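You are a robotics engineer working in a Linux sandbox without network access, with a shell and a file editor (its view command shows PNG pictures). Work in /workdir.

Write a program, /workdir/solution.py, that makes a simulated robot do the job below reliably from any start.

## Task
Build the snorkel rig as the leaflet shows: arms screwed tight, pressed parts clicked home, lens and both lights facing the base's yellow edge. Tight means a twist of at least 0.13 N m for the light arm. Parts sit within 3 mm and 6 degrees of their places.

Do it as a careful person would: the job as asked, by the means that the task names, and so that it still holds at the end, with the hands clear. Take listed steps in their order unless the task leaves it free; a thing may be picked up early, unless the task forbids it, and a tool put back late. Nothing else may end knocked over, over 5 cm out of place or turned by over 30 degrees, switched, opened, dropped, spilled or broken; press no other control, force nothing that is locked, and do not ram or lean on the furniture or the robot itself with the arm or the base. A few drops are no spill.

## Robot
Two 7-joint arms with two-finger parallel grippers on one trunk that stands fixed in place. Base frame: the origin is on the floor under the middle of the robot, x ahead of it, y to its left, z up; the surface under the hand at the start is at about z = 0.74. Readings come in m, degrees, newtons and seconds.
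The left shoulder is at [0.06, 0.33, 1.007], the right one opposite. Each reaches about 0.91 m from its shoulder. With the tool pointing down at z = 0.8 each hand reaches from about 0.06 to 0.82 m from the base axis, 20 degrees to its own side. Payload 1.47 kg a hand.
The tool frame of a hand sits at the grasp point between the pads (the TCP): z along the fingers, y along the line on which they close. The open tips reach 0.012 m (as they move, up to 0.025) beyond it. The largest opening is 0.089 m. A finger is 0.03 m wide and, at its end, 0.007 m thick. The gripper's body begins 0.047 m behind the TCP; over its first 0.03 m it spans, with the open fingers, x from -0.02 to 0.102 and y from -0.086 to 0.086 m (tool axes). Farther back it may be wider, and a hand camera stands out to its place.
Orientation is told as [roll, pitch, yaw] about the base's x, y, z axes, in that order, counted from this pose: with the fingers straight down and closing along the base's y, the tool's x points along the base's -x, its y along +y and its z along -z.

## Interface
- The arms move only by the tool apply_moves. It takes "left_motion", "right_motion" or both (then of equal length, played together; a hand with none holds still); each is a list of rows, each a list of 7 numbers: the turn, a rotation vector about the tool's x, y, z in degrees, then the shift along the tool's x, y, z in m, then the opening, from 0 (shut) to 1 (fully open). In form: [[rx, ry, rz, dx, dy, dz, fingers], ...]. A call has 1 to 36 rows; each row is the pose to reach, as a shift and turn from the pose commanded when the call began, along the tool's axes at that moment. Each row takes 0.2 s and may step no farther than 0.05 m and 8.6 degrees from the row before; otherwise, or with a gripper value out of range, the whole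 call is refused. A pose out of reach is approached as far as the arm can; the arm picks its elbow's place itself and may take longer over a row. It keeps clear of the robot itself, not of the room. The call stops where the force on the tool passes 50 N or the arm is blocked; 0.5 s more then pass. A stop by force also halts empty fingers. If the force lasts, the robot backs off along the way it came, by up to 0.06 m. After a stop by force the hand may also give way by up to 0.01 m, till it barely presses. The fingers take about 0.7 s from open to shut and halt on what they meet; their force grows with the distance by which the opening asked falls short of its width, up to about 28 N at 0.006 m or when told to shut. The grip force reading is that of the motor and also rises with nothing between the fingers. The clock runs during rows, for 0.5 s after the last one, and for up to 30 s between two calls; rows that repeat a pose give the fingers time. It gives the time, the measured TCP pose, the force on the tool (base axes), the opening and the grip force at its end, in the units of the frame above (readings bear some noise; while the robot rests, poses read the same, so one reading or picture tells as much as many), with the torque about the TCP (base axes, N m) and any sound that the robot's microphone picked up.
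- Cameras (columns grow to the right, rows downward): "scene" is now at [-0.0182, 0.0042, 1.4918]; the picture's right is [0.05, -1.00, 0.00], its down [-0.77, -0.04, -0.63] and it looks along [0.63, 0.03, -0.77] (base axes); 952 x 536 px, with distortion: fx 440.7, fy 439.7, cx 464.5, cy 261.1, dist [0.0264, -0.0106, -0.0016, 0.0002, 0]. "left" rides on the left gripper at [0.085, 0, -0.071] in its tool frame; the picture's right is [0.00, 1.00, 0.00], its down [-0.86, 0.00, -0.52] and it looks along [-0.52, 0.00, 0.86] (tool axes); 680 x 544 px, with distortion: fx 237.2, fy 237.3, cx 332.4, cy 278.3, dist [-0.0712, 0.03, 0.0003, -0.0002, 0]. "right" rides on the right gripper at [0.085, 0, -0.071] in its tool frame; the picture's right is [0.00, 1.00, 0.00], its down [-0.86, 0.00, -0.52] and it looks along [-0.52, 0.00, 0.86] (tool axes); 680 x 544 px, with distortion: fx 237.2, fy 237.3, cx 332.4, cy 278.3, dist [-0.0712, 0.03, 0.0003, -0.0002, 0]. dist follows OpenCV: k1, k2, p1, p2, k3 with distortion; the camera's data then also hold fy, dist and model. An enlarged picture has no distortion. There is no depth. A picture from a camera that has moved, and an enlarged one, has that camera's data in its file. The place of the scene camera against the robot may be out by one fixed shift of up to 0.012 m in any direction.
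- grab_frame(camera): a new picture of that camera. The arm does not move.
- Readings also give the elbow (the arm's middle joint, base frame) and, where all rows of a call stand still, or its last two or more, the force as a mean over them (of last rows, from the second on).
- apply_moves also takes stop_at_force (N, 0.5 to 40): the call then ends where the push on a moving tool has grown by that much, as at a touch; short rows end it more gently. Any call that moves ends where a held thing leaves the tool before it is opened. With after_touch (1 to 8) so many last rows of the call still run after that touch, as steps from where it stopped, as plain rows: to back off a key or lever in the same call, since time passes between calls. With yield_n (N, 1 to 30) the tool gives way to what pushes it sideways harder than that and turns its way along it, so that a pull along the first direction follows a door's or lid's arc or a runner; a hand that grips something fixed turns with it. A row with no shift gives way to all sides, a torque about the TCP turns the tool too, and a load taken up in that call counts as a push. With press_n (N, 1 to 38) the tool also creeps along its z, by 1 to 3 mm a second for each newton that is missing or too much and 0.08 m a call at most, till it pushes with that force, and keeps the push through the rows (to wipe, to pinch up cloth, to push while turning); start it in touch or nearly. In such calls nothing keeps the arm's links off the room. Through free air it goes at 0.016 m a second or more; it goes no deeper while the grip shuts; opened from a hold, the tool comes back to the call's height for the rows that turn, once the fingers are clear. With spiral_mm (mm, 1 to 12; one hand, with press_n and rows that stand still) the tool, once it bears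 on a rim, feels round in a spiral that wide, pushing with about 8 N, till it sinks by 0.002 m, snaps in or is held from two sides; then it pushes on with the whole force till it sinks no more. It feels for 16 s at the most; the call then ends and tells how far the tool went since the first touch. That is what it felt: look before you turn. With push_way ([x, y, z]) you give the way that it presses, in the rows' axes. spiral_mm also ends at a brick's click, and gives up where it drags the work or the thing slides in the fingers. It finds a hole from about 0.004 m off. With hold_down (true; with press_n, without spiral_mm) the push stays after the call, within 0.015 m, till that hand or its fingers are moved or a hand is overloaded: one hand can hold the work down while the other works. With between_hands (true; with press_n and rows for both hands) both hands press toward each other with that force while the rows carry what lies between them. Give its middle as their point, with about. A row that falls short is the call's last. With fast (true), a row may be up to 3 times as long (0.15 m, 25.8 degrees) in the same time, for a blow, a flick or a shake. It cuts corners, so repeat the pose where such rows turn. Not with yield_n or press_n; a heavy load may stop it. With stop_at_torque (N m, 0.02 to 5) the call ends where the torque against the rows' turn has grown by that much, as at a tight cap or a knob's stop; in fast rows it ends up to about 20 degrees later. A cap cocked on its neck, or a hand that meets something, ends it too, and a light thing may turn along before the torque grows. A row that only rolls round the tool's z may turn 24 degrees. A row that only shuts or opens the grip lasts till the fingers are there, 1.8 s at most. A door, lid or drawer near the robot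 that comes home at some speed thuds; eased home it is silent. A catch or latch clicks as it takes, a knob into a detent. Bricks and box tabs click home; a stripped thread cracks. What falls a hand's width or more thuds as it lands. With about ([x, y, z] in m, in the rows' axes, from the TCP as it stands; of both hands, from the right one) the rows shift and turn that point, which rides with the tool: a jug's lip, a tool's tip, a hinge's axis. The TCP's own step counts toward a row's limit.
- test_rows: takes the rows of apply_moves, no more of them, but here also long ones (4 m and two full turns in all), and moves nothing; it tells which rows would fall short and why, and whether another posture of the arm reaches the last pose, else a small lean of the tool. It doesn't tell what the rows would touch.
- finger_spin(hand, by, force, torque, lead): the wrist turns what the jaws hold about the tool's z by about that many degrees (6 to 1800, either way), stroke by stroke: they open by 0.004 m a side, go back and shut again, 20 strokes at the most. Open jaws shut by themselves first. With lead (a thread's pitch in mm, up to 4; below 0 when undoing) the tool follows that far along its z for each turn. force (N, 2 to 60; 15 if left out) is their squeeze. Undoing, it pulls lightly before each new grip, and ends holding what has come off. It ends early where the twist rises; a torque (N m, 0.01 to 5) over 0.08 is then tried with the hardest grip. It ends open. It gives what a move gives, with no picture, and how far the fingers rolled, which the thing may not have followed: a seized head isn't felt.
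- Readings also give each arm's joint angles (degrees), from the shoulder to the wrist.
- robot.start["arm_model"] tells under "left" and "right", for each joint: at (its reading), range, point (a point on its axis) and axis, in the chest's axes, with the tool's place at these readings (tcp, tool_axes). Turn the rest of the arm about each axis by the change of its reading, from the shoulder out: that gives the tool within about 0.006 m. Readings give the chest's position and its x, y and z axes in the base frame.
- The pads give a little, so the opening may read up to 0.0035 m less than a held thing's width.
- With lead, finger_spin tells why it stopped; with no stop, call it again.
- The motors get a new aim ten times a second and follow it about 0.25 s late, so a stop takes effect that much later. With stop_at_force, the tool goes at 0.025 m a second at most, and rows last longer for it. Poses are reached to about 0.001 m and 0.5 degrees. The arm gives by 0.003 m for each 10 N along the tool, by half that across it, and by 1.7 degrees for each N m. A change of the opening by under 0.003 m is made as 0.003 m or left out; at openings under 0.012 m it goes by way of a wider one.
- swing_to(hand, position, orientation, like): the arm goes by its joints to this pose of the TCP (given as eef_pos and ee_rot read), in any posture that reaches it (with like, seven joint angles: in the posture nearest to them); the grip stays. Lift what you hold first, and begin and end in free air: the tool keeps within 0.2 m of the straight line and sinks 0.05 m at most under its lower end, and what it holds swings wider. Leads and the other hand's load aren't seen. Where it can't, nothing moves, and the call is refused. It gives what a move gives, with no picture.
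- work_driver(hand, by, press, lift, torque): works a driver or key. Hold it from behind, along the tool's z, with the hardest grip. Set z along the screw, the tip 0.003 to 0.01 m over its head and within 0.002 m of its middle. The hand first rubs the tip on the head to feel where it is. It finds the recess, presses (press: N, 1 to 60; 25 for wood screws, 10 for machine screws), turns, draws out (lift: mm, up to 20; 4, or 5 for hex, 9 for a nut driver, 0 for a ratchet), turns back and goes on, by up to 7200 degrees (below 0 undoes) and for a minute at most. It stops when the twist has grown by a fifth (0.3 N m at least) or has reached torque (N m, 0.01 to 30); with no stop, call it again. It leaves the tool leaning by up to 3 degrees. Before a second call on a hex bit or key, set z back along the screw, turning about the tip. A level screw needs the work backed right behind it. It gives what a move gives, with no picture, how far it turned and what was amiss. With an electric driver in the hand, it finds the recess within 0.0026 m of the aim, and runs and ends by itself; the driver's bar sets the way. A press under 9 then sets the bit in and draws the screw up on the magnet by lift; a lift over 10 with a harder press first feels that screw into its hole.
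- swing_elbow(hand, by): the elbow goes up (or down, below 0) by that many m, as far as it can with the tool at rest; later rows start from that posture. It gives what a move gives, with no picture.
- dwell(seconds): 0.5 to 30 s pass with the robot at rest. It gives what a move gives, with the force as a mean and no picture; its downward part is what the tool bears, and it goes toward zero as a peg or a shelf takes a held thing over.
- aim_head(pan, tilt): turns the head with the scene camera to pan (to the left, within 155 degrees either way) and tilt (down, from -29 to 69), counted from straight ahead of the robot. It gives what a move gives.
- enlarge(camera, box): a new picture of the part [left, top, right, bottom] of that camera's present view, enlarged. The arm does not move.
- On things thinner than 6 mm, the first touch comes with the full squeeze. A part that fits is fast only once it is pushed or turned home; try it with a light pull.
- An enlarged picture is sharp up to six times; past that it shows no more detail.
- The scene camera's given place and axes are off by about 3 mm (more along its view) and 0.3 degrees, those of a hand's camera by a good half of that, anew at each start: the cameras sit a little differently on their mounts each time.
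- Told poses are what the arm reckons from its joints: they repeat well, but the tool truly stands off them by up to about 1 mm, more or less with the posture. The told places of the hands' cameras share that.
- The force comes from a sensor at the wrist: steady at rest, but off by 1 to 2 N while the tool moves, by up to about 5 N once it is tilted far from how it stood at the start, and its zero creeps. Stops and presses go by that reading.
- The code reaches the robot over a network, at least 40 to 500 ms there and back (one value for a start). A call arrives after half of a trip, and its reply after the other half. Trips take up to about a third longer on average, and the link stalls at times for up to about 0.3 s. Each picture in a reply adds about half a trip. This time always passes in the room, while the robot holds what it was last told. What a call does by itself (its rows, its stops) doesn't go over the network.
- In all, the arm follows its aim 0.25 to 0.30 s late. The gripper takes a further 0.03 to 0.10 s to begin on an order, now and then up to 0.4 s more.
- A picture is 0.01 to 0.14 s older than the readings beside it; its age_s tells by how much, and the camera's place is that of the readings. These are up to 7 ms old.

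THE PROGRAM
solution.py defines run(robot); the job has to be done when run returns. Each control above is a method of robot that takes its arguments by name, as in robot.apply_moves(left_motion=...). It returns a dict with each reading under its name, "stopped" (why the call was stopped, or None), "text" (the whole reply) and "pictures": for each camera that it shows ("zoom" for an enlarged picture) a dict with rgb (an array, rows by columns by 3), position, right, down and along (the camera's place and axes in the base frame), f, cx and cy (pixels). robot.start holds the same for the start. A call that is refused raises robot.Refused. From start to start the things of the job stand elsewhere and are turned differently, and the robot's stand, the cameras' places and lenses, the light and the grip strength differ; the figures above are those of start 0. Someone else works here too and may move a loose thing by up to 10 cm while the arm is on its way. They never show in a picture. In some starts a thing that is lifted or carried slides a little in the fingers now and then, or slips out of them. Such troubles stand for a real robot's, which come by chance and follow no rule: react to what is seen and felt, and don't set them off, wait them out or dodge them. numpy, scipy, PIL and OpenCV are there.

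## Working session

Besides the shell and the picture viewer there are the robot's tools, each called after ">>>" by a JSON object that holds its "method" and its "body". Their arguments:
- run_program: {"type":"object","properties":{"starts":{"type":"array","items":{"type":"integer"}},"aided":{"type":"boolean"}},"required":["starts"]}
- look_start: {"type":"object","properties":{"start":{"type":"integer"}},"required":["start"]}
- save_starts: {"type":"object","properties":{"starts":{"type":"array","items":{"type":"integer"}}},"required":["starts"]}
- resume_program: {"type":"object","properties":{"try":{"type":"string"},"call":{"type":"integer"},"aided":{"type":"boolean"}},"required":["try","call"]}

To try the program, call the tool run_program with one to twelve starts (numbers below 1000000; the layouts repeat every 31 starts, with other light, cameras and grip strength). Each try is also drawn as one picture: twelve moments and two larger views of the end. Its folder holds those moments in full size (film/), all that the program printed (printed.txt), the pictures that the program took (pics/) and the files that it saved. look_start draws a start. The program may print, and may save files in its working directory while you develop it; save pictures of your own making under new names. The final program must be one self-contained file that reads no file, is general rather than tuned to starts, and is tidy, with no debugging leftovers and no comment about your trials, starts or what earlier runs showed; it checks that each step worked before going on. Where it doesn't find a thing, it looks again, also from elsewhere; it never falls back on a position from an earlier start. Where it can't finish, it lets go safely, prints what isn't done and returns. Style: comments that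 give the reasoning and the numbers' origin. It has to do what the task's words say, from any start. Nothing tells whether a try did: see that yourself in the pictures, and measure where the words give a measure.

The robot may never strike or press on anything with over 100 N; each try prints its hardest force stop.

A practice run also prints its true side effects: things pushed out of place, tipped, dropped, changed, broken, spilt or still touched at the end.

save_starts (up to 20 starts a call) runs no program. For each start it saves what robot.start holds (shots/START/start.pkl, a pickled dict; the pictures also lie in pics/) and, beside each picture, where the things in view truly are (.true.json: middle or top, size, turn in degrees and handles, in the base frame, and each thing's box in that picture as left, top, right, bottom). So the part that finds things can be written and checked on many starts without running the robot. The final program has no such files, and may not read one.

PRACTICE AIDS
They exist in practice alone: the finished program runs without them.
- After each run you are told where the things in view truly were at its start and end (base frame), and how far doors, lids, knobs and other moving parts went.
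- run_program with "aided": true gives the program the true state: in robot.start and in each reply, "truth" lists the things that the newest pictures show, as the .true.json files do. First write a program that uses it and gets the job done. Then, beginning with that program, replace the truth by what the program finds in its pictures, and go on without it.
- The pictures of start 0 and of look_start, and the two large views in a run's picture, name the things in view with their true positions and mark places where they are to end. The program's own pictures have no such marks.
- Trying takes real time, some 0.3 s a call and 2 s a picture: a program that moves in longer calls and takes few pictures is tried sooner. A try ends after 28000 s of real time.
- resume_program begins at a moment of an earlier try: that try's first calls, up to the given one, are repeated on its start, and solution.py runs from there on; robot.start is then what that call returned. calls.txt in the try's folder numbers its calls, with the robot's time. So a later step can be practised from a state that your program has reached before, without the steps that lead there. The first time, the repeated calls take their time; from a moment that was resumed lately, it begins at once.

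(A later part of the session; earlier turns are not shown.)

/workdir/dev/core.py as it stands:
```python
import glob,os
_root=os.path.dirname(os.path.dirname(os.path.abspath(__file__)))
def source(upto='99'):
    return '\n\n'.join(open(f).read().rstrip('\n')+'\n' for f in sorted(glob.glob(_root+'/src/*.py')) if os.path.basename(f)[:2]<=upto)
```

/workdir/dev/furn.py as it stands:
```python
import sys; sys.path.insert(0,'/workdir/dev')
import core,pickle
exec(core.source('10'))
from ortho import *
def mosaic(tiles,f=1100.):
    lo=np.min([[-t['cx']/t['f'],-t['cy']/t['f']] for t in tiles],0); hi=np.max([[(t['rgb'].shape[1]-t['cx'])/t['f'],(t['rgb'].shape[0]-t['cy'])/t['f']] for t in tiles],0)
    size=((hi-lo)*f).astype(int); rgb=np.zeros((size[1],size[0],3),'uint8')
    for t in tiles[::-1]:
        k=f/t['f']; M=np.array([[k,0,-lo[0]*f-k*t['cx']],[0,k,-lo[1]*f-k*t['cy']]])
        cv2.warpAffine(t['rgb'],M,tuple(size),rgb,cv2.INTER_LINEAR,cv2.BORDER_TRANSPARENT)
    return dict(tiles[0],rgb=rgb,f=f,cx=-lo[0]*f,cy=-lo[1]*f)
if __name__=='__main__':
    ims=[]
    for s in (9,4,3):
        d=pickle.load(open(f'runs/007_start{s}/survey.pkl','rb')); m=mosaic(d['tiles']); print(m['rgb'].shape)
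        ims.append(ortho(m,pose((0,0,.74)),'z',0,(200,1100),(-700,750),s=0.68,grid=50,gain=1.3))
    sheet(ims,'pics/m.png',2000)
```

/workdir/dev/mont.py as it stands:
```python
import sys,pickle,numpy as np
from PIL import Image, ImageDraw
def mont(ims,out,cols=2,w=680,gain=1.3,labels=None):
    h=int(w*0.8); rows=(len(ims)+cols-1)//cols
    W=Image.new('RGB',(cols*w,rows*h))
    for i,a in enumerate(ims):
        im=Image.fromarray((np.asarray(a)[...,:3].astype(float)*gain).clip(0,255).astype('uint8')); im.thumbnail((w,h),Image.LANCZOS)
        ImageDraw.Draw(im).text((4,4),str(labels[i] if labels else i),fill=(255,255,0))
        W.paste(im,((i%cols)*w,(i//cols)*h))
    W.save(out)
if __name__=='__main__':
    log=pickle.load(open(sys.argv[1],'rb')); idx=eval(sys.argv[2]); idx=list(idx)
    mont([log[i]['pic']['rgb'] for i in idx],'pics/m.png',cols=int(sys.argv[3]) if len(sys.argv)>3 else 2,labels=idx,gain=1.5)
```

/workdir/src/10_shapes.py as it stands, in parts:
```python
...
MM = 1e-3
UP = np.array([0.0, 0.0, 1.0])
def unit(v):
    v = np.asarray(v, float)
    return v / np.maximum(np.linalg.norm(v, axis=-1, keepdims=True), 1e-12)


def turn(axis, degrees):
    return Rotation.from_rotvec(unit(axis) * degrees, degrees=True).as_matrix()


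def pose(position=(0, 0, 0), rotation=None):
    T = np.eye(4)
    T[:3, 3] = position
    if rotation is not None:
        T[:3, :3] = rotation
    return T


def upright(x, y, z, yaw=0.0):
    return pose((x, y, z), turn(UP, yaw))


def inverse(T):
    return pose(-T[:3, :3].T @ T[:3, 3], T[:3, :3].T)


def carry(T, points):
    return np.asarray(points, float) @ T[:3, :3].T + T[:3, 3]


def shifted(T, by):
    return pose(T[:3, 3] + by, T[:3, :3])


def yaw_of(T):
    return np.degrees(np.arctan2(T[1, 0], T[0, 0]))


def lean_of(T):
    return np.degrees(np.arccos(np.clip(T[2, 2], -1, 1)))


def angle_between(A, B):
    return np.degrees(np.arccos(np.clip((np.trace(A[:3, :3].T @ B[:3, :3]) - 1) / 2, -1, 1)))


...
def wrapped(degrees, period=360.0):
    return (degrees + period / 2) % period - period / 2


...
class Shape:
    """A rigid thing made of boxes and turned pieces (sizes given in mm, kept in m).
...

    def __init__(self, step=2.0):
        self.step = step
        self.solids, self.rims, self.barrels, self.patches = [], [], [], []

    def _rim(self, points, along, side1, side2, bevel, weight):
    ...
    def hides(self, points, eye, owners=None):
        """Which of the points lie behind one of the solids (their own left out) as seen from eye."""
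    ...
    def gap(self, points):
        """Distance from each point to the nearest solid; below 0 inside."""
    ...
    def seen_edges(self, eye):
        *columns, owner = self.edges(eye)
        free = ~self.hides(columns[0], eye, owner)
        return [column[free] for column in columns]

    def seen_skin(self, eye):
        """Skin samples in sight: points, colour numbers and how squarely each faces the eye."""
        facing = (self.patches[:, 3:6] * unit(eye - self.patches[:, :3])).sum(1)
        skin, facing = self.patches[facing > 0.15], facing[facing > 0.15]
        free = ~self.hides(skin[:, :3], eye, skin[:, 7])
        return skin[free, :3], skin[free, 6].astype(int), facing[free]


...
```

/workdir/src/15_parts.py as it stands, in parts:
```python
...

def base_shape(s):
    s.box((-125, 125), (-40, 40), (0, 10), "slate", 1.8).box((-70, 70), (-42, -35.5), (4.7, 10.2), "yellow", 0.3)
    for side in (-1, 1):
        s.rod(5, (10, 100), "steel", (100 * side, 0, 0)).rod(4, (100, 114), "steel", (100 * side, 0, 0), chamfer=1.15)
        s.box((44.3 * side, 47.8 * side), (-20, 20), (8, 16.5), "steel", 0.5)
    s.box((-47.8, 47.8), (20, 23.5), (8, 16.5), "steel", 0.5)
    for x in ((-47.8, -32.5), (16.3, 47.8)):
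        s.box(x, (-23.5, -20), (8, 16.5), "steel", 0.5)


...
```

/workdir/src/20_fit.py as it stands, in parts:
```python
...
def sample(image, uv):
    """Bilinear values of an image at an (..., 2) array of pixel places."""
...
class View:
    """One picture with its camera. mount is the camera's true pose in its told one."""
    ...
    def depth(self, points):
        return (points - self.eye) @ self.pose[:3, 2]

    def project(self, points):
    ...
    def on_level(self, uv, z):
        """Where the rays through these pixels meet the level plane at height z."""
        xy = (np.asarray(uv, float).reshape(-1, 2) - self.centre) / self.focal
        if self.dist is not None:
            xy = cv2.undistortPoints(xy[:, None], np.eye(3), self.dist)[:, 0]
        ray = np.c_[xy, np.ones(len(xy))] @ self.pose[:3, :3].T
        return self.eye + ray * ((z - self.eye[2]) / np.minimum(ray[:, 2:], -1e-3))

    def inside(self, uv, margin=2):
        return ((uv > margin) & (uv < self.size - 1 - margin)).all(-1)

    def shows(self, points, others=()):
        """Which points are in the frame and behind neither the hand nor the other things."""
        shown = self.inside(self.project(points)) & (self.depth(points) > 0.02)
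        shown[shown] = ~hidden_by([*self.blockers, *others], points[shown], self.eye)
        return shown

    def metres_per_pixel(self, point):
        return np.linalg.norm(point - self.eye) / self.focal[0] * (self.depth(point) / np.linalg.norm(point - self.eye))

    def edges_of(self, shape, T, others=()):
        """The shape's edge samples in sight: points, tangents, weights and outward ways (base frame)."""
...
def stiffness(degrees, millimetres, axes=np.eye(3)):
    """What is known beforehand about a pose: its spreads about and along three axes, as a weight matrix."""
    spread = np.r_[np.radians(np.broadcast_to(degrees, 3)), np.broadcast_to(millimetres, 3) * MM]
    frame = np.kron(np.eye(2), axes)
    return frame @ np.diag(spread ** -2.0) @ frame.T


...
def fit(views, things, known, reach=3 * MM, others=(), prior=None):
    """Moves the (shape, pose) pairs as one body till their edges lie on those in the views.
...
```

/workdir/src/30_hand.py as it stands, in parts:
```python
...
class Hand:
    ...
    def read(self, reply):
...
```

View /workdir/pics/m.png

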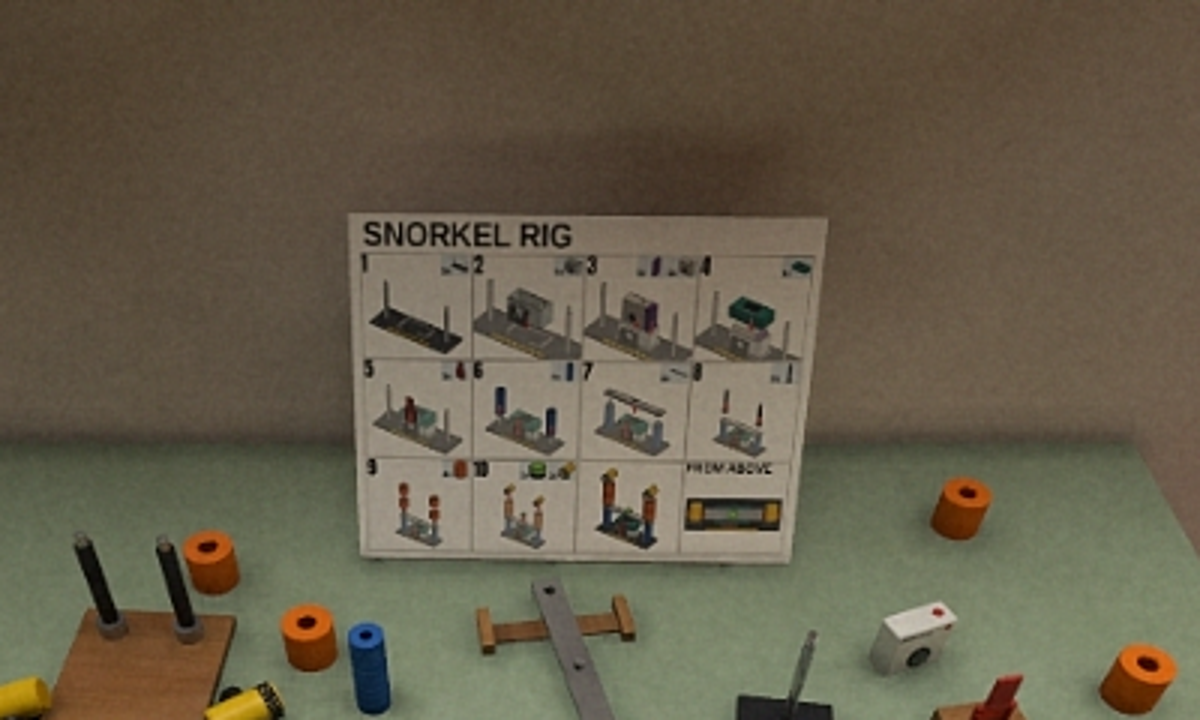

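```bash
cd /workdir && python3 - <<'E'
import sys; sys.path.insert(0,'dev')
import core,pickle
COLOUR_INDEX={}
exec(core.source('20'))
from scipy.optimize import least_squares
d=pickle.load(open('/workdir/runs/007_start9/survey.pkl','rb')); v=View(d['wide'])
uv=(np.array([(349,213),(828,219),(361,558),(789,563)])+.5)/3-.5+[300,0]
def f(p):
    x,y,yaw,W,H,l=p; T=upright(x,y,.744,yaw)
    P=np.array([[H*np.sin(l),W/2,H*np.cos(l)],[H*np.sin(l),-W/2,H*np.cos(l)],[0,W/2,0],[0,-W/2,0]])
    return (v.project(carry(T,P))-uv).ravel()
r=least_squares(f,[.84,-.08,0,.42,.3,.3]); print(r.x,np.degrees(r.x[5]),r.fun.round(1))
E
```

```text
[ 0.84113151 -0.07728299 -1.24564921  0.42124173  0.3020473   0.52660447] 30.172213322566872 [ 0.   0.3  0.  -0.3 -0.  -0.2 -0.   0.2]
```

```bash
cd /workdir && python3 - <<'E'
import re
p='src/15_parts.py'; s=open(p).read()
s=s.replace('''def base_shape(s):''','''# Hue and its tolerance (degrees), then the ranges of saturation and value, measured on the kit
# with each camera's colours scaled so that the green table reads TABLE_RGB. The greys have no hue:
# they are told from the table by their tint and from each other mostly by their outlines.
TABLE_RGB = np.array([146.0, 160.0, 140.0])
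COLOURS = {
    "orange": (24, 7, (0.80, 1.0), (0.15, 1.0)),
    "wood": (26, 7, (0.45, 0.76), (0.15, 0.8)),
    "red": (4, 11, (0.45, 1.0), (0.15, 1.0)),
    "yellow": (47, 7, (0.50, 1.0), (0.25, 1.0)),
    "green": (88, 10, (0.38, 1.0), (0.20, 1.0)),
    "teal": (173, 18, (0.38, 1.0), (0.10, 0.8)),
    "blue": (213, 12, (0.45, 1.0), (0.10, 1.0)),
    "purple": (280, 18, (0.27, 1.0), (0.10, 0.9)),
    "black": (0, 180, (0.0, 1.0), (0.0, 0.20)),
    "slate": (0, 180, (0.0, 0.25), (0.08, 0.40)),
    "steel": (0, 180, (0.0, 0.22), (0.25, 1.0)),
    "clear": (0, 180, (0.0, 0.16), (0.28, 0.65)),
    "white": (0, 180, (0.0, 0.15), (0.45, 1.0)),
}
COLOUR_INDEX = {name: i for i, name in enumerate(COLOURS)}


def base_shape(s):''')
s+='''

def leaflet_shape(s):
    s.box((-210, 210), (0, 3), (0, 300), "white")


X, Y, Z = np.eye(3)
BLOCK_SIDES = (Y, -Y, X, -X, Z)


def resting(down):
    """The rotation that lays a part with this direction of its own pointing down."""
    return Rotation.align_vectors([-UP], [unit(down)])[0].as_matrix()


class Kind:
    """One sort of thing: its shapes, the colour to seek it by and the ways it can lie.

    period is the turn about its z after which it is the same again (0 if round); usual and fallen
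    name its own directions that may point down as it is laid out, and after a fall.
    """

    def __init__(self, name, build, colour, count=1, period=360, usual=(-Z,), fallen=(), raised=0.0):
        self.name, self.colour, self.count, self.period, self.raised = name, colour, count, period, raised
        self.usual, self.fallen = [resting(d) for d in usual], [resting(d) for d in fallen]
        self.shape = Shape(build, 2.0 if name != "leaflet" else 8.0)
        self.rough = Shape(build, max(3.0, self.shape.radius / MM / 20))

    def lying(self, rotation, x, y, floor):
        """Its pose with this rotation and its middle over (x, y), resting on a level floor."""
        lowest = (self.shape.hull @ rotation[2]).min()
        middle = rotation @ self.shape.middle
        return pose((x - middle[0], y - middle[1], floor - lowest), rotation)


# In the order in which they are sought: plain and large things first, so that the greys are
# looked for only where nothing else explains the picture.
KINDS = {kind.name: kind for kind in (
    Kind("leaflet", leaflet_shape, "white", usual=[turn(X, 30) @ -Z]),
    Kind("base", base_shape, "slate"),
    Kind("float", float_shape, "orange", 4, 0, fallen=[X]),
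    Kind("grip", grip_shape, "blue", 2, 0, fallen=[X]),
    Kind("lid", lid_shape, "teal", 1, 180, fallen=(Z, Y, X)),
    Kind("cartridge", cartridge_shape, "purple", 1, 180, fallen=(X, Y)),
    Kind("level", level_shape, "green", 1, 0, fallen=(X, Z)),
    Kind("light", light_shape, "yellow", 2, usual=[turn(Y, a) @ -Z for a in (80, -80)], fallen=(-Z, Y, -Y)),
    Kind("filter", filter_shape, "red", 1, 180, fallen=[Y], raised=6 * MM),
    Kind("board", board_shape, "wood", 1, 180),
    Kind("stand", stand_shape, "wood", 1, 180),
    Kind("rest", rest_shape, "wood", 1, 180),
    Kind("arm", arm_shape, "black", 2, 0, fallen=[turn(Y, -3.4) @ X], raised=12 * MM),
    Kind("bar", bar_shape, "steel", 1, 180, fallen=(Y, turn(Y, 4.4) @ Z)),
    Kind("camera", camera_shape, "white", fallen=BLOCK_SIDES),
    Kind("housing", housing_shape, "clear", fallen=BLOCK_SIDES),
)}
'''
open(p,'w').write(s)
p='src/10_shapes.py'; s=open(p).read()
s=s.replace('''    def __init__(self, step=2.0):
        self.step = step
        self.solids, self.rims, self.barrels, self.patches = [], [], [], []
''','''    def __init__(self, build, step):
        self.step = step
        self.solids, self.rims, self.barrels, self.patches = [], [], [], []
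        build(self)

        def stacked(rows, width, lengths):
            table = np.vstack(rows).astype(float) if rows else np.zeros((0, width))
            table[:, lengths] *= MM
            return table
        self.solids = stacked(self.solids, 7, [0, 1, 2, 3, 4, 5])
        self.rims = stacked(self.rims, 15, [0, 1, 2, 12])
        self.barrels = stacked(self.barrels, 9, [0, 1, 2, 6])
        self.patches = stacked(self.patches, 8, [0, 1, 2])
        self.hull = np.vstack([self.rims[:, :3] + self.rims[:, 12:13] * self.rims[:, i:i + 3] for i in (6, 9)])
        low, high = self.hull.min(0), self.hull.max(0)
        self.middle, self.top = (low + high) / 2, high[2]
        self.radius = np.linalg.norm(self.hull - self.middle, axis=1).max()
''')
s=re.sub(r'    def done\(self\):.*?        return self\n\n','',s,count=1,flags=re.S)
open(p,'w').write(s)
E
cat > src/25_find.py <<'E'
# ----------------------------------------------------------------------------------------------
# Finding things in a picture
# ----------------------------------------------------------------------------------------------

TABLE_Z = 0.74
SEARCH_PIXEL = 2 * MM  # pictures are searched at this grain; the edge fit then uses every pixel
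EDGE_WAYS = 8


def soft_range(values, low, high, softness):
    return np.clip(np.minimum(values - low, high - values) / softness + 1, 0, 1)


def level_grid(x, y, step, z=TABLE_Z):
    return np.stack(np.meshgrid(np.arange(*x, step), np.arange(*y, step), [z], indexing="ij"), -1)[:, :, 0]


def table_colour(view):
    """The table's colour in this camera, from the brighter half of what lies in front of the robot."""
    points = level_grid((0.33, 0.75), (-0.45, 0.45), 0.01).reshape(-1, 3)
    rgb = sample(view.rgb, view.project(points[view.shows(points)])).astype(float)
    rgb = rgb[(rgb[:, 1] > 0.93 * rgb[:, 0]) & (rgb[:, 1] > 1.08 * rgb[:, 2]) & (rgb[:, 1] < 1.2 * rgb[:, 0])]
    return np.median(rgb[rgb[:, 1] >= np.median(rgb[:, 1])], axis=0)


class Finder:
    """Colour and edge maps of one view, and the search for a kind of thing in them."""

    def __init__(self, view, table_rgb, centre):
        self.view = view
        self.scale = min(1.0, view.metres_per_pixel(centre) / SEARCH_PIXEL)
        self.pixel = view.metres_per_pixel(centre) / self.scale
        rgb = cv2.resize(view.rgb, None, fx=self.scale, fy=self.scale, interpolation=cv2.INTER_AREA)
        rgb = cv2.GaussianBlur(rgb * (TABLE_RGB / table_rgb).astype(np.float32), (0, 0), 0.6)
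        self.size = np.array(rgb.shape[1::-1])

        # The lamps differ in tint, so the table's own tint is followed from place to place.
        log = np.log(rgb + 6) - np.log(TABLE_RGB + 6).astype(np.float32)
        tint, drift = log - log[..., 1:2], np.zeros(3, np.float32)
        lit = soft_range(log[..., 1], -1.3, 0.35, 0.15)
        for tolerance in (0.09, 0.06, 0.05):
            weight = (lit * np.exp(-(np.linalg.norm(tint - drift, axis=2) / tolerance) ** 2))[..., None]
            box = (2 * int(0.1 / self.pixel) + 1,) * 2
            drift = cv2.blur(tint * weight, box) / (cv2.blur(weight, box)[..., None] + 0.02)
        self.table = lit * soft_range(np.linalg.norm(tint - drift, axis=2), 0, 0.045, 0.03)

        hue, saturation, value = cv2.split(cv2.cvtColor(np.clip(rgb * np.exp(-drift) / 255, 0, 1), cv2.COLOR_RGB2HSV))
        maps = [soft_range(wrapped(hue - h), -spread, spread, 6) * soft_range(saturation, *s, 0.1)
                * soft_range(value, *v, 0.08) * (1 - self.table) for h, spread, s, v in COLOURS.values()]
        dx, dy = (cv2.Sobel(np.log(rgb + 20), cv2.CV_32F, *way) / 4 for way in ((1, 0), (0, 1)))
        strength = np.sqrt((dx * dx + dy * dy).sum(2)) + 1e-6
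        clear = np.clip((strength - 0.06) / 0.15, 0, 1)
        for angle in np.arange(EDGE_WAYS) * np.pi / EDGE_WAYS:
            square = np.linalg.norm(dx * np.cos(angle) + dy * np.sin(angle), axis=2) / strength
            maps.append(cv2.GaussianBlur(clear * square ** 6, (0, 0), 0.8) * 1.2)
        self.maps = np.array(maps, np.float32)

    def place(self, points):
        return (self.view.project(points) + 0.5) * self.scale - 0.5

    def outline(self, things, grow=0):
        """The pixels that these (shape, pose) pairs cover."""
        mask = np.zeros(self.size[::-1], np.uint8)
        for shape, T in things:
            points = carry(T, shape.rims[:, :3])
            ahead = self.view.depth(points) > 0.02
            uv = np.clip(self.place(points), -3000, 3000).round().astype(np.int32)
            for n in np.unique(shape.rims[ahead, 14]):
                cv2.fillConvexPoly(mask, cv2.convexHull(uv[ahead & (shape.rims[:, 14] == n)]), 1)
        return cv2.dilate(mask, np.ones((2 * grow + 1,) * 2, np.uint8)) > 0

    def seeds(self, kind, known, allowed):
        """Pixels round which the kind's colour gathers and no known thing accounts for it."""
        index = COLOUR_INDEX[kind.colour]
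        alike = [(s, T) for s, T in known if COLOURS[kind.colour][1] == 180 and kind.name != "arm" or index in s.patches[:, 6]]
        colour = self.maps[index] * ~self.outline([*alike, *self.view.blockers], 2)
        density = cv2.GaussianBlur(colour, (0, 0), min(0.3 * kind.shape.radius, 0.04) / self.pixel)
        v, u = np.nonzero((density == cv2.dilate(density, np.ones((9, 9)))) & (density > 0.08))
        uv = (np.c_[u, v][np.argsort(-density[v, u])] + 0.5) / self.scale - 0.5
        points = self.view.on_level(uv, TABLE_Z + kind.shape.middle[2]) if len(uv) else np.zeros((0, 3))
        return points[allowed(points)]

    def sweep(self, kind, poses, radius):
        """Slides each pose over the table by up to radius; gives (score, pose) of each one's best place."""
        step = max(1.5 * self.pixel, radius / 14)
        shifts = level_grid(*[(-step * (radius // step), radius + 1e-6)] * 2, step, 0).reshape(-1, 3)
        shifts = shifts[np.linalg.norm(shifts, axis=1) <= radius]
        results = []
        for T in poses:
            eye = carry(inverse(T), self.view.eye)
            edge, along, weight, _ = kind.rough.seen_edges(eye)
            skin, colour, facing = kind.rough.seen_skin(eye)
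            points = carry(T, np.vstack([skin, edge]))
            uv = self.place(points)
            tangent = self.place(carry(T, edge + along * MM)) - uv[len(skin):]
            way = np.round(np.arctan2(tangent[:, 0], -tangent[:, 1]) * EDGE_WAYS / np.pi).astype(int) % EDGE_WAYS
            layer = np.r_[colour, len(COLOURS) + way]
            weight = weight * np.linalg.norm(tangent, axis=1)
            share = np.r_[0.45 * facing / facing.sum(), 0.55 * weight / weight.sum()]
            # Over so short a slide each sample's place in the picture moves as good as linearly.
            moves = [(self.place(points + way * 0.01) - uv) / 0.01 for way in (X, Y)]
            u, v = (np.clip(uv[:, i] + shifts[:, :1] * moves[0][:, i] + shifts[:, 1:2] * moves[1][:, i] + 0.5,
                            0, self.size[i] - 1).astype(int) for i in (0, 1))
            score = self.maps[layer, v, u] @ share
            results.append((score.max(), shifted(T, shifts[score.argmax()])))
        return results

    def colour_match(self, shape, T, others):
        """How well the skin in sight has its colours (0..1), and how much of it is in sight."""
        points, colour, facing = shape.seen_skin(carry(inverse(T), self.view.eye))
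        points = carry(T, points)
        shown = self.view.shows(points, others)
        if not shown.any():
            return 0.0, 0.0
        u, v = np.clip(self.place(points[shown]).round().astype(int), 0, self.size - 1).T
        return np.average(self.maps[colour[shown], v, u], weights=facing[shown]), facing[shown].sum() / facing.sum()

    def search(self, kind, rotations, place, radius, known, floor, spread, keep=3):
        """The best (score, pose) of the kind near a place, with any of these rotations at any yaw."""
        poses = []
        for R in rotations:
            level = abs(R[2, 2]) > 0.999
            period = 360 if not level else kind.period
            step = np.clip(np.degrees(5 * MM / kind.shape.radius), 3, 10)
            poses += [kind.lying(turn(UP, yaw) @ R, *place[:2], floor) for yaw in np.arange(0, max(period, 1), step)]
        picks = []
        for _, T in sorted(self.sweep(kind, poses, radius), key=lambda result: -result[0]):
            if len(picks) < keep and all(angle_between(T, other) > 25 for other in picks):
                picks.append(T)
        return max((self.confirm(kind, T, known, spread) for T in picks), key=lambda result: result[0])

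    def confirm(self, kind, T, known, spread, reach=5 * MM):
        """Fits the kind's edges from this pose; gives a score (0..1) and the fitted pose."""
        T, met = fit([self.view], [(kind.shape, T)], spread, reach, known)
        colour, in_sight = self.colour_match(kind.rough, T, known)
        return np.sqrt(met * colour) * min(1.0, in_sight / 0.5), T
E
cat > dev/tlib.py <<'E'
import sys; sys.path.insert(0,'/workdir/dev')
import core,pickle,json,glob,time
from PIL import Image, ImageDraw
from mont import mont
NAMES={'rig base':'base','white dive camera':'camera','anti-fog cartridge':'cartridge','dive filter':'filter','bridge bar':'bar','blue grip':'grip','orange float':'float','dive housing':'housing','housing lid':'lid','bubble level':'level','light arm':'arm','dive light':'light'}
def overlay(view,things,gain=1.4,labels=None):
    im=Image.fromarray((view.rgb*float(gain)).clip(0,255).astype('uint8')); d=ImageDraw.Draw(im)
    for i,(s,T) in enumerate(things):
        p,a,w,o=view.edges_of(s,T,[*things[:i],*things[i+1:]])
        for (u,v),oo in zip(view.project(p),o): d.point([u,v],fill=(0,255,255) if oo.any() else (255,0,255))
        if labels: d.text(tuple(view.project(carry(T,s.middle))),labels[i],fill=(255,255,0))
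    return np.asarray(im)
E
cat > dev/t_find.py <<'E'
exec(open('/workdir/dev/tlib.py').read()); exec(core.source('25'))
from furn import mosaic
ims=[]
for s in eval(sys.argv[1]):
    d=pickle.load(open(f'runs/007_start{s}/survey.pkl','rb')); v=View(mosaic(d['tiles']))
    t0=time.time(); f=Finder(v,table_colour(v),np.array([.6,0,.74])); print(s,f.size,time.time()-t0)
    pal=np.array([(255,120,0),(150,100,60),(255,0,0),(255,255,0),(120,255,0),(0,200,200),(0,60,255),(180,0,255),(0,0,0),(60,60,90),(160,150,150),(170,200,220),(255,255,255),(40,90,40)])
    m=np.concatenate([f.maps[:13],f.table[None]]); img=(pal[m.argmax(0)]*m.max(0)[...,None]+(1-m.max(0)[...,None])*np.array([255,180,220])).astype('uint8')
    ims+= [img,np.repeat((f.maps[13:].max(0)*255).clip(0,255).astype('uint8')[...,None],3,2)]
W=Image.new('RGB',(2*ims[0].shape[1],len(ims)//2*ims[0].shape[0]))
for i,a in enumerate(ims): W.paste(Image.fromarray(a),((i%2)*ims[0].shape[1],(i//2)*ims[0].shape[0]))
W.save('pics/m.png')
E
python3 dev/t_find.py "(9,4,3)"
```

```text
9 [876 383] 0.34151625633239746
4 [876 385] 0.30602049827575684
3 [877 384] 0.23180937767028809
```

View /workdir/pics/m.png

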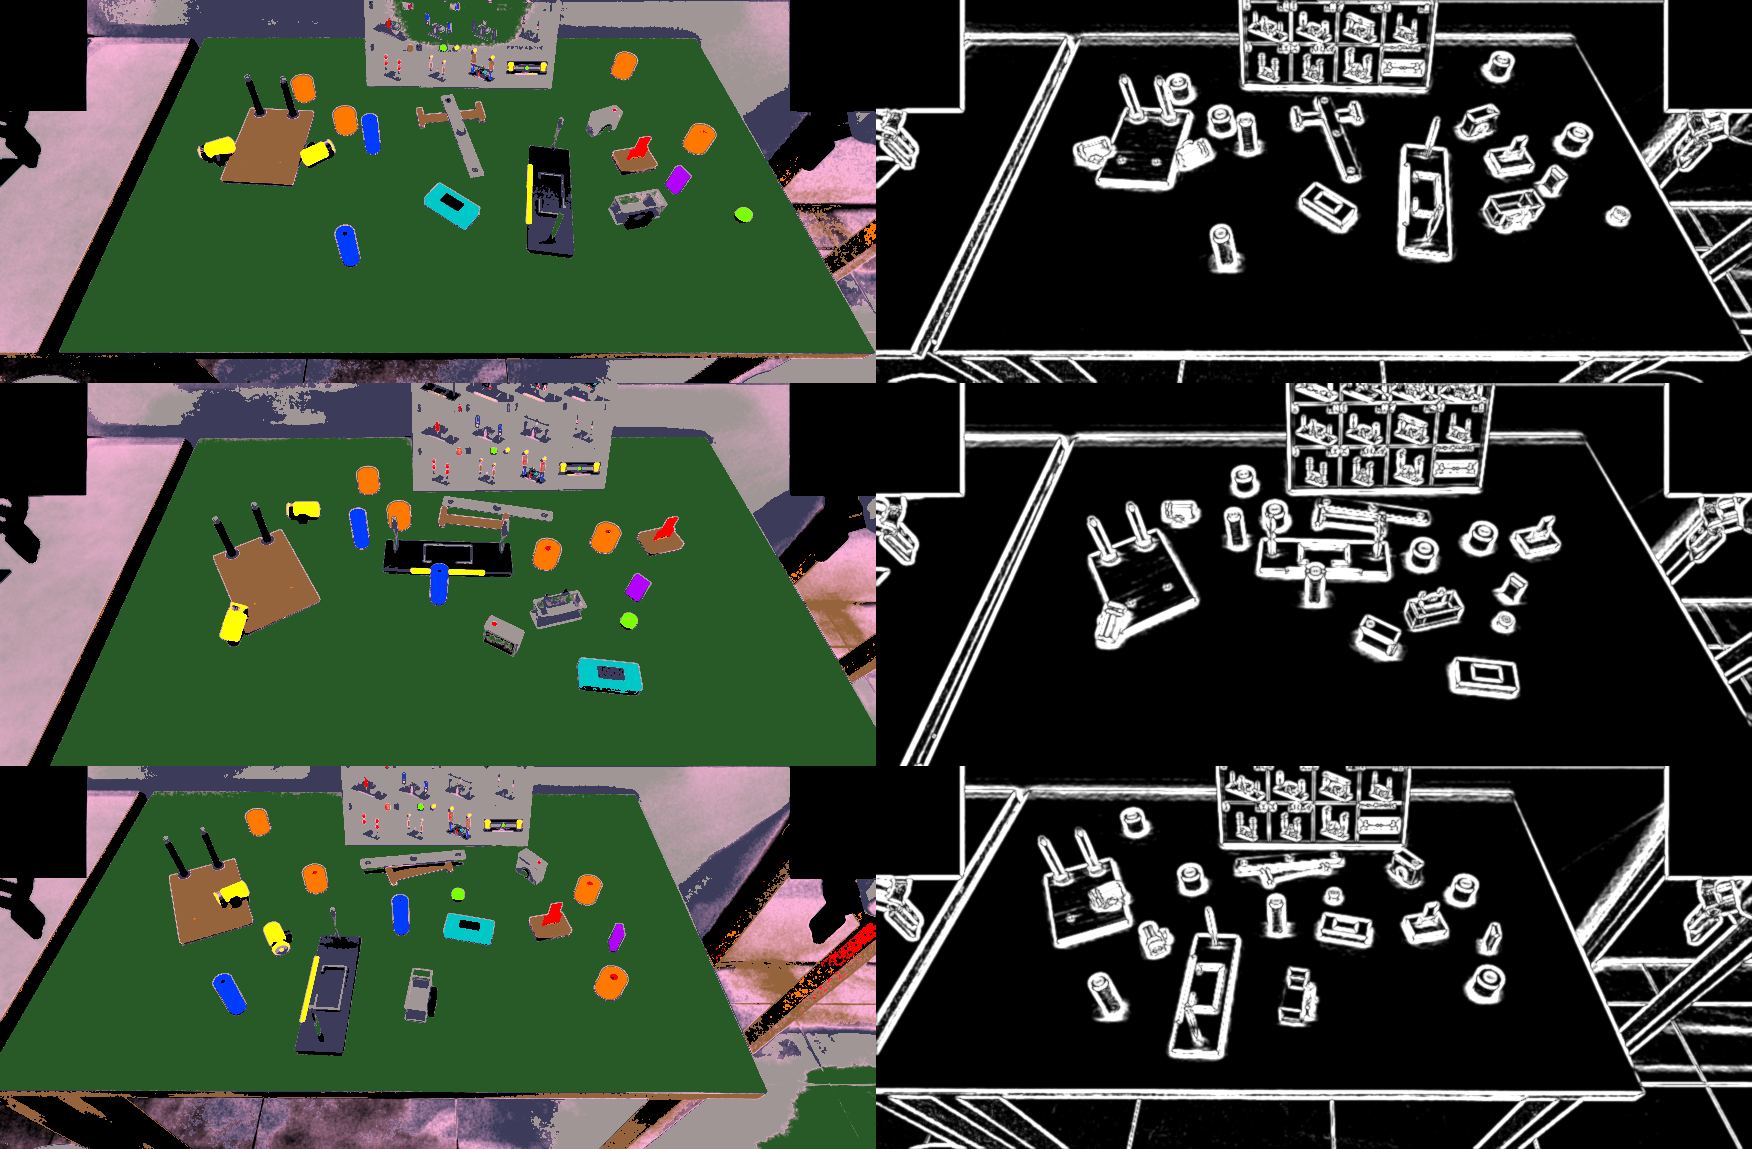

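```bash
cd /workdir && sed -i 's/(cv2.blur(weight, box)\[..., None\] + 0.02)/(cv2.blur(weight, box)[..., None] + 0.08)/' src/25_find.py && cat > src/28_bench.py <<'E'
# ----------------------------------------------------------------------------------------------
# What is known of the table and the things on it
# ----------------------------------------------------------------------------------------------

FOUND = 0.5  # the score from which a thing counts as seen; wrong things score under 0.4, right ones over 0.6
FURNITURE = ("leaflet", "board", "stand", "rest")
ON_TABLE = stiffness((0.3, 0.3, 5), (6, 6, 0.3))
ASKEW = stiffness(8, (6, 6, 0.3))


class Thing:
    """A thing of the kit: loose at a pose, mounted at a seat (a pose on the base), or not found."""

    def __init__(self, kind, base=None):
        self.kind, self.base = kind, base
        self.loose = self.seat = None

    @property
    def pose(self):
        return self.loose if self.seat is None else self.base.pose @ self.seat

    @property
    def body(self):
        return self.kind.shape, self.pose

    @property
    def middle(self):
        return carry(self.pose, self.kind.shape.middle)


class Bench:
    def __init__(self):
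        self.base = Thing(KINDS["base"])
        self.things = [self.base] + [Thing(kind, self.base) for kind in KINDS.values() if kind.name != "base"
                                     for _ in range(kind.count)]
        self.rim = None

    def all(self, *names):
        return [thing for thing in self.things if thing.kind.name in names]

    def placed(self, *without):
        return [thing for thing in self.things if thing.pose is not None and thing not in without]

    def bodies(self, *without):
        return [thing.body for thing in self.placed(*without)]

    def inland(self, points):
        """How far inside the table's rim each point lies."""
        return np.array([cv2.pointPolygonTest(self.rim, (float(p[0]), float(p[1])), True) for p in points])

    def find_table(self, finder):
        """Takes the table's rim, and the leaflet from the wide patch of table that it hides."""
        step = 5 * MM
        grid = level_grid((0.1, 1.25), (-0.85, 0.85), step)
        uv = finder.place(grid)
        bare = (sample(finder.table, uv) > 0.5) & finder.view.inside(finder.view.project(grid))

        def largest(mask, rows, columns):
            mask = cv2.morphologyEx(mask.astype(np.uint8), cv2.MORPH_OPEN, np.ones((rows, columns), np.uint8))
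            _, labels, stats, _ = cv2.connectedComponentsWithStats(mask, connectivity=4)
            return labels == 1 + stats[1:, 4].argmax() if len(stats) > 1 else mask > 0
        top = largest(bare, 5, 5)
        self.rim = cv2.boxPoints(cv2.minAreaRect(grid[top][:, :2].astype(np.float32)))
        within = (self.inland(grid.reshape(-1, 3)) > 0.02).reshape(bare.shape)
        patch = grid[largest(within & ~bare, 13, 61)]
        if len(patch):
            leaflet, = self.all("leaflet")
            foot = patch[patch[:, 0] < patch[:, 0].min() + 0.05]
            place = np.array([foot[:, 0].min() + 0.08, foot[:, 1].mean()])
            poses = [leaflet.kind.lying(turn(UP, yaw - 90) @ leaflet.kind.usual[0], *place, TABLE_Z) for yaw in range(-20, 21)]
            leaflet.loose = max(finder.sweep(leaflet.kind, poses, 0.04), key=lambda result: result[0])[1]

    def settled(self, kind, T, eye):
        """T slid along the line of sight till the thing rests on the table or on a wooden holder."""
        if kind.name in FURNITURE or kind.name == "base" or kind.raised and lean_of(T) < 20:
            return T
        way = eye - carry(T, kind.shape.middle)
        way /= way[2]
        T = shifted(T, way * (TABLE_Z - carry(T, kind.rough.hull)[:, 2].min()))
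        holders = [thing.body for thing in self.all("board", "stand", "rest", "base") if thing.pose is not None]
        for _ in range(16):
            if all(shape.gap(carry(inverse(P) @ T, kind.rough.hull)).min() > -1.5 * MM for shape, P in holders):
                break
            T = shifted(T, way * MM)
        return T

    def seek(self, finder, thing, rotations):
        """Looks for a thing that isn't found yet wherever its colour is unaccounted for."""
        kind, known = thing.kind, self.bodies()
        spread = ASKEW if kind.name in ("light", "bar") or rotations is kind.fallen else ON_TABLE
        floor = TABLE_Z + (kind.raised if rotations is kind.usual else 0)
        best = (FOUND, None)
        for place in finder.seeds(kind, known, lambda points: self.inland(points) > -0.01)[:6]:
            score, T = finder.search(kind, rotations, place, max(0.02, 0.7 * kind.shape.radius), known, floor, spread)
            middle = carry(T, kind.shape.middle)
            twice = any(other.pose is not None and np.linalg.norm(other.middle - middle) < 0.02 for other in self.all(kind.name))
            if score > best[0] and not twice:
                best = (score, T)
            if best[0] > 0.8:
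                break
        thing.score = best[0]
        thing.loose = best[1]

    def update(self, finder, skip=()):
        """Seeks all that is missing, first lying as laid out and then as after a fall."""
        missing = lambda: [thing for kind in KINDS for thing in self.all(kind) if thing.pose is None and thing not in skip]
        new = missing()
        for fallen in (False, False, True):
            for thing in missing():
                rotations = thing.kind.fallen if fallen else thing.kind.usual
                if rotations and thing.kind.name != "leaflet":
                    self.seek(finder, thing, rotations)
        for thing in new:
            if thing.loose is not None:
                thing.loose = self.settled(thing.kind, thing.loose, finder.view.eye)
E
cat > dev/t_survey.py <<'E'
exec(open('/workdir/dev/tlib.py').read()); exec(core.source('28'))
from furn import mosaic
ims=[]
def compare(b,truth):
    out=[];seen=set()
    for t in truth:
        k=(t['name'],tuple(t['centre']))
        if k in seen or t['name'] not in NAMES: continue
        seen.add(k); c=[x for x in b.all(NAMES[t['name']]) if x.pose is not None]
        if not c: out.append(f"MISSING {t['name']}"); continue
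        x=min(c,key=lambda x:np.linalg.norm(x.middle-t['centre'])); e=(x.middle-t['centre'])*1e3
        dy=wrapped(yaw_of(x.pose)-t['yaw'],x.kind.period) if x.kind.period and t['tilt']<20 else 0
        out.append((x.kind.name,e,dy,lean_of(x.pose)-t['tilt']))
    med=np.median([o[1] for o in out if not isinstance(o,str)],0)
    return f'med {med.round(1)} '+' '.join(o if isinstance(o,str) else f'{o[0]}:{(o[1]-med).round()},{o[2]:.0f},{o[3]:.0f}' for o in out if isinstance(o,str) or np.abs(o[1]-med).max()>4 or abs(o[2])>3 or abs(o[3])>4)
if __name__=='__main__':
  for f_ in sys.argv[1:]:
    d=pickle.load(open(f_,'rb')); v=View(mosaic(d['tiles']) if 'tiles' in d else d['pic'])
    t0=time.time(); f=Finder(v,table_colour(v),np.array([.6,0,.74])); b=Bench(); b.find_table(f); t1=time.time(); b.update(f)
    print(f_,round(t1-t0,1),round(time.time()-t1,1),' '.join(f"{t.kind.name}:{getattr(t,'score',0):.2f}" for t in b.things if getattr(t,'score',1)<0.78)); print('   ',compare(b,d['truth']))
    ims.append(overlay(v,b.bodies(),labels=[t.kind.name for t in b.placed()]))
  ims=ims[-2:]
  W=Image.new('RGB',(ims[0].shape[1],sum(i.shape[0] for i in ims)))
  for i,a in enumerate(ims): W.paste(Image.fromarray(a),(0,i*ims[0].shape[0]))
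  W.save('pics/m.png')
E
python3 dev/t_survey.py runs/007_start{0,7,9,15,3,4}/survey.pkl
```

```text
runs/007_start0/survey.pkl 0.5 12.5 base:0.67 filter:0.71 stand:0.72 rest:0.75 camera:0.57 housing:0.64
    med [ 9.3 -4.5  0.1] bar:[ 5.  1. -4.],3,-3 housing:[-4. -0.  0.],-0,0 arm:[-0.  4. -0.],0,0
runs/007_start7/survey.pkl 0.5 18.0 base:0.76 float:0.71 light:0.74 filter:0.66 rest:0.50 arm:0.67 arm:0.61 camera:0.62 housing:0.73
    med [13.4  3.6  0. ] bar:[ 66.  58. -10.],-7,157 arm:[-402.  234.  -58.],0,93 light:[-3. -1. -1.],0,-22
runs/007_start9/survey.pkl 0.5 10.6 filter:0.72 stand:0.72 rest:0.74 arm:0.56 arm:0.65 bar:0.75 camera:0.66 housing:0.74
    med [8.  3.4 0.1] arm:[-187. -615.  -47.],0,90 light:[11.  6.  2.],0,20
runs/007_start15/survey.pkl 0.5 15.9 base:0.78 filter:0.73 stand:0.72 rest:0.50 arm:0.57 arm:0.50 camera:0.63 housing:0.75
    med [1.8 0.6 0. ] bar:[ 12.   2. -11.],2,4 float:[ 5. -2.  0.],0,0 level:[ 1. -4.  0.],0,0 arm:[-167. -467.  -49.],0,92 light:[-2.  3. -1.],0,7
runs/007_start3/survey.pkl 0.4 19.6 base:0.68 float:0.73 light:0.68 filter:0.68 board:0.72 rest:0.68 bar:0.59 camera:0.52 housing:0.70
    med [ 2.1 -1.6  0. ] camera:[-14. 277.  13.],63,173 bar:[  57. -231.   -8.],-61,5 float:[8. 5. 0.],0,0 arm:[ 7.  6. -0.],0,0 light:[ 5.  5. -0.],0,-3
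runs/007_start4/survey.pkl 0.4 15.4 base:0.71 light:0.66 filter:0.73 camera:0.67 housing:0.63
    med [-6.5 -1.5  0. ] bar:[ 62. -12.   7.],8,158 light:[-7.  4.  1.],0,30
```

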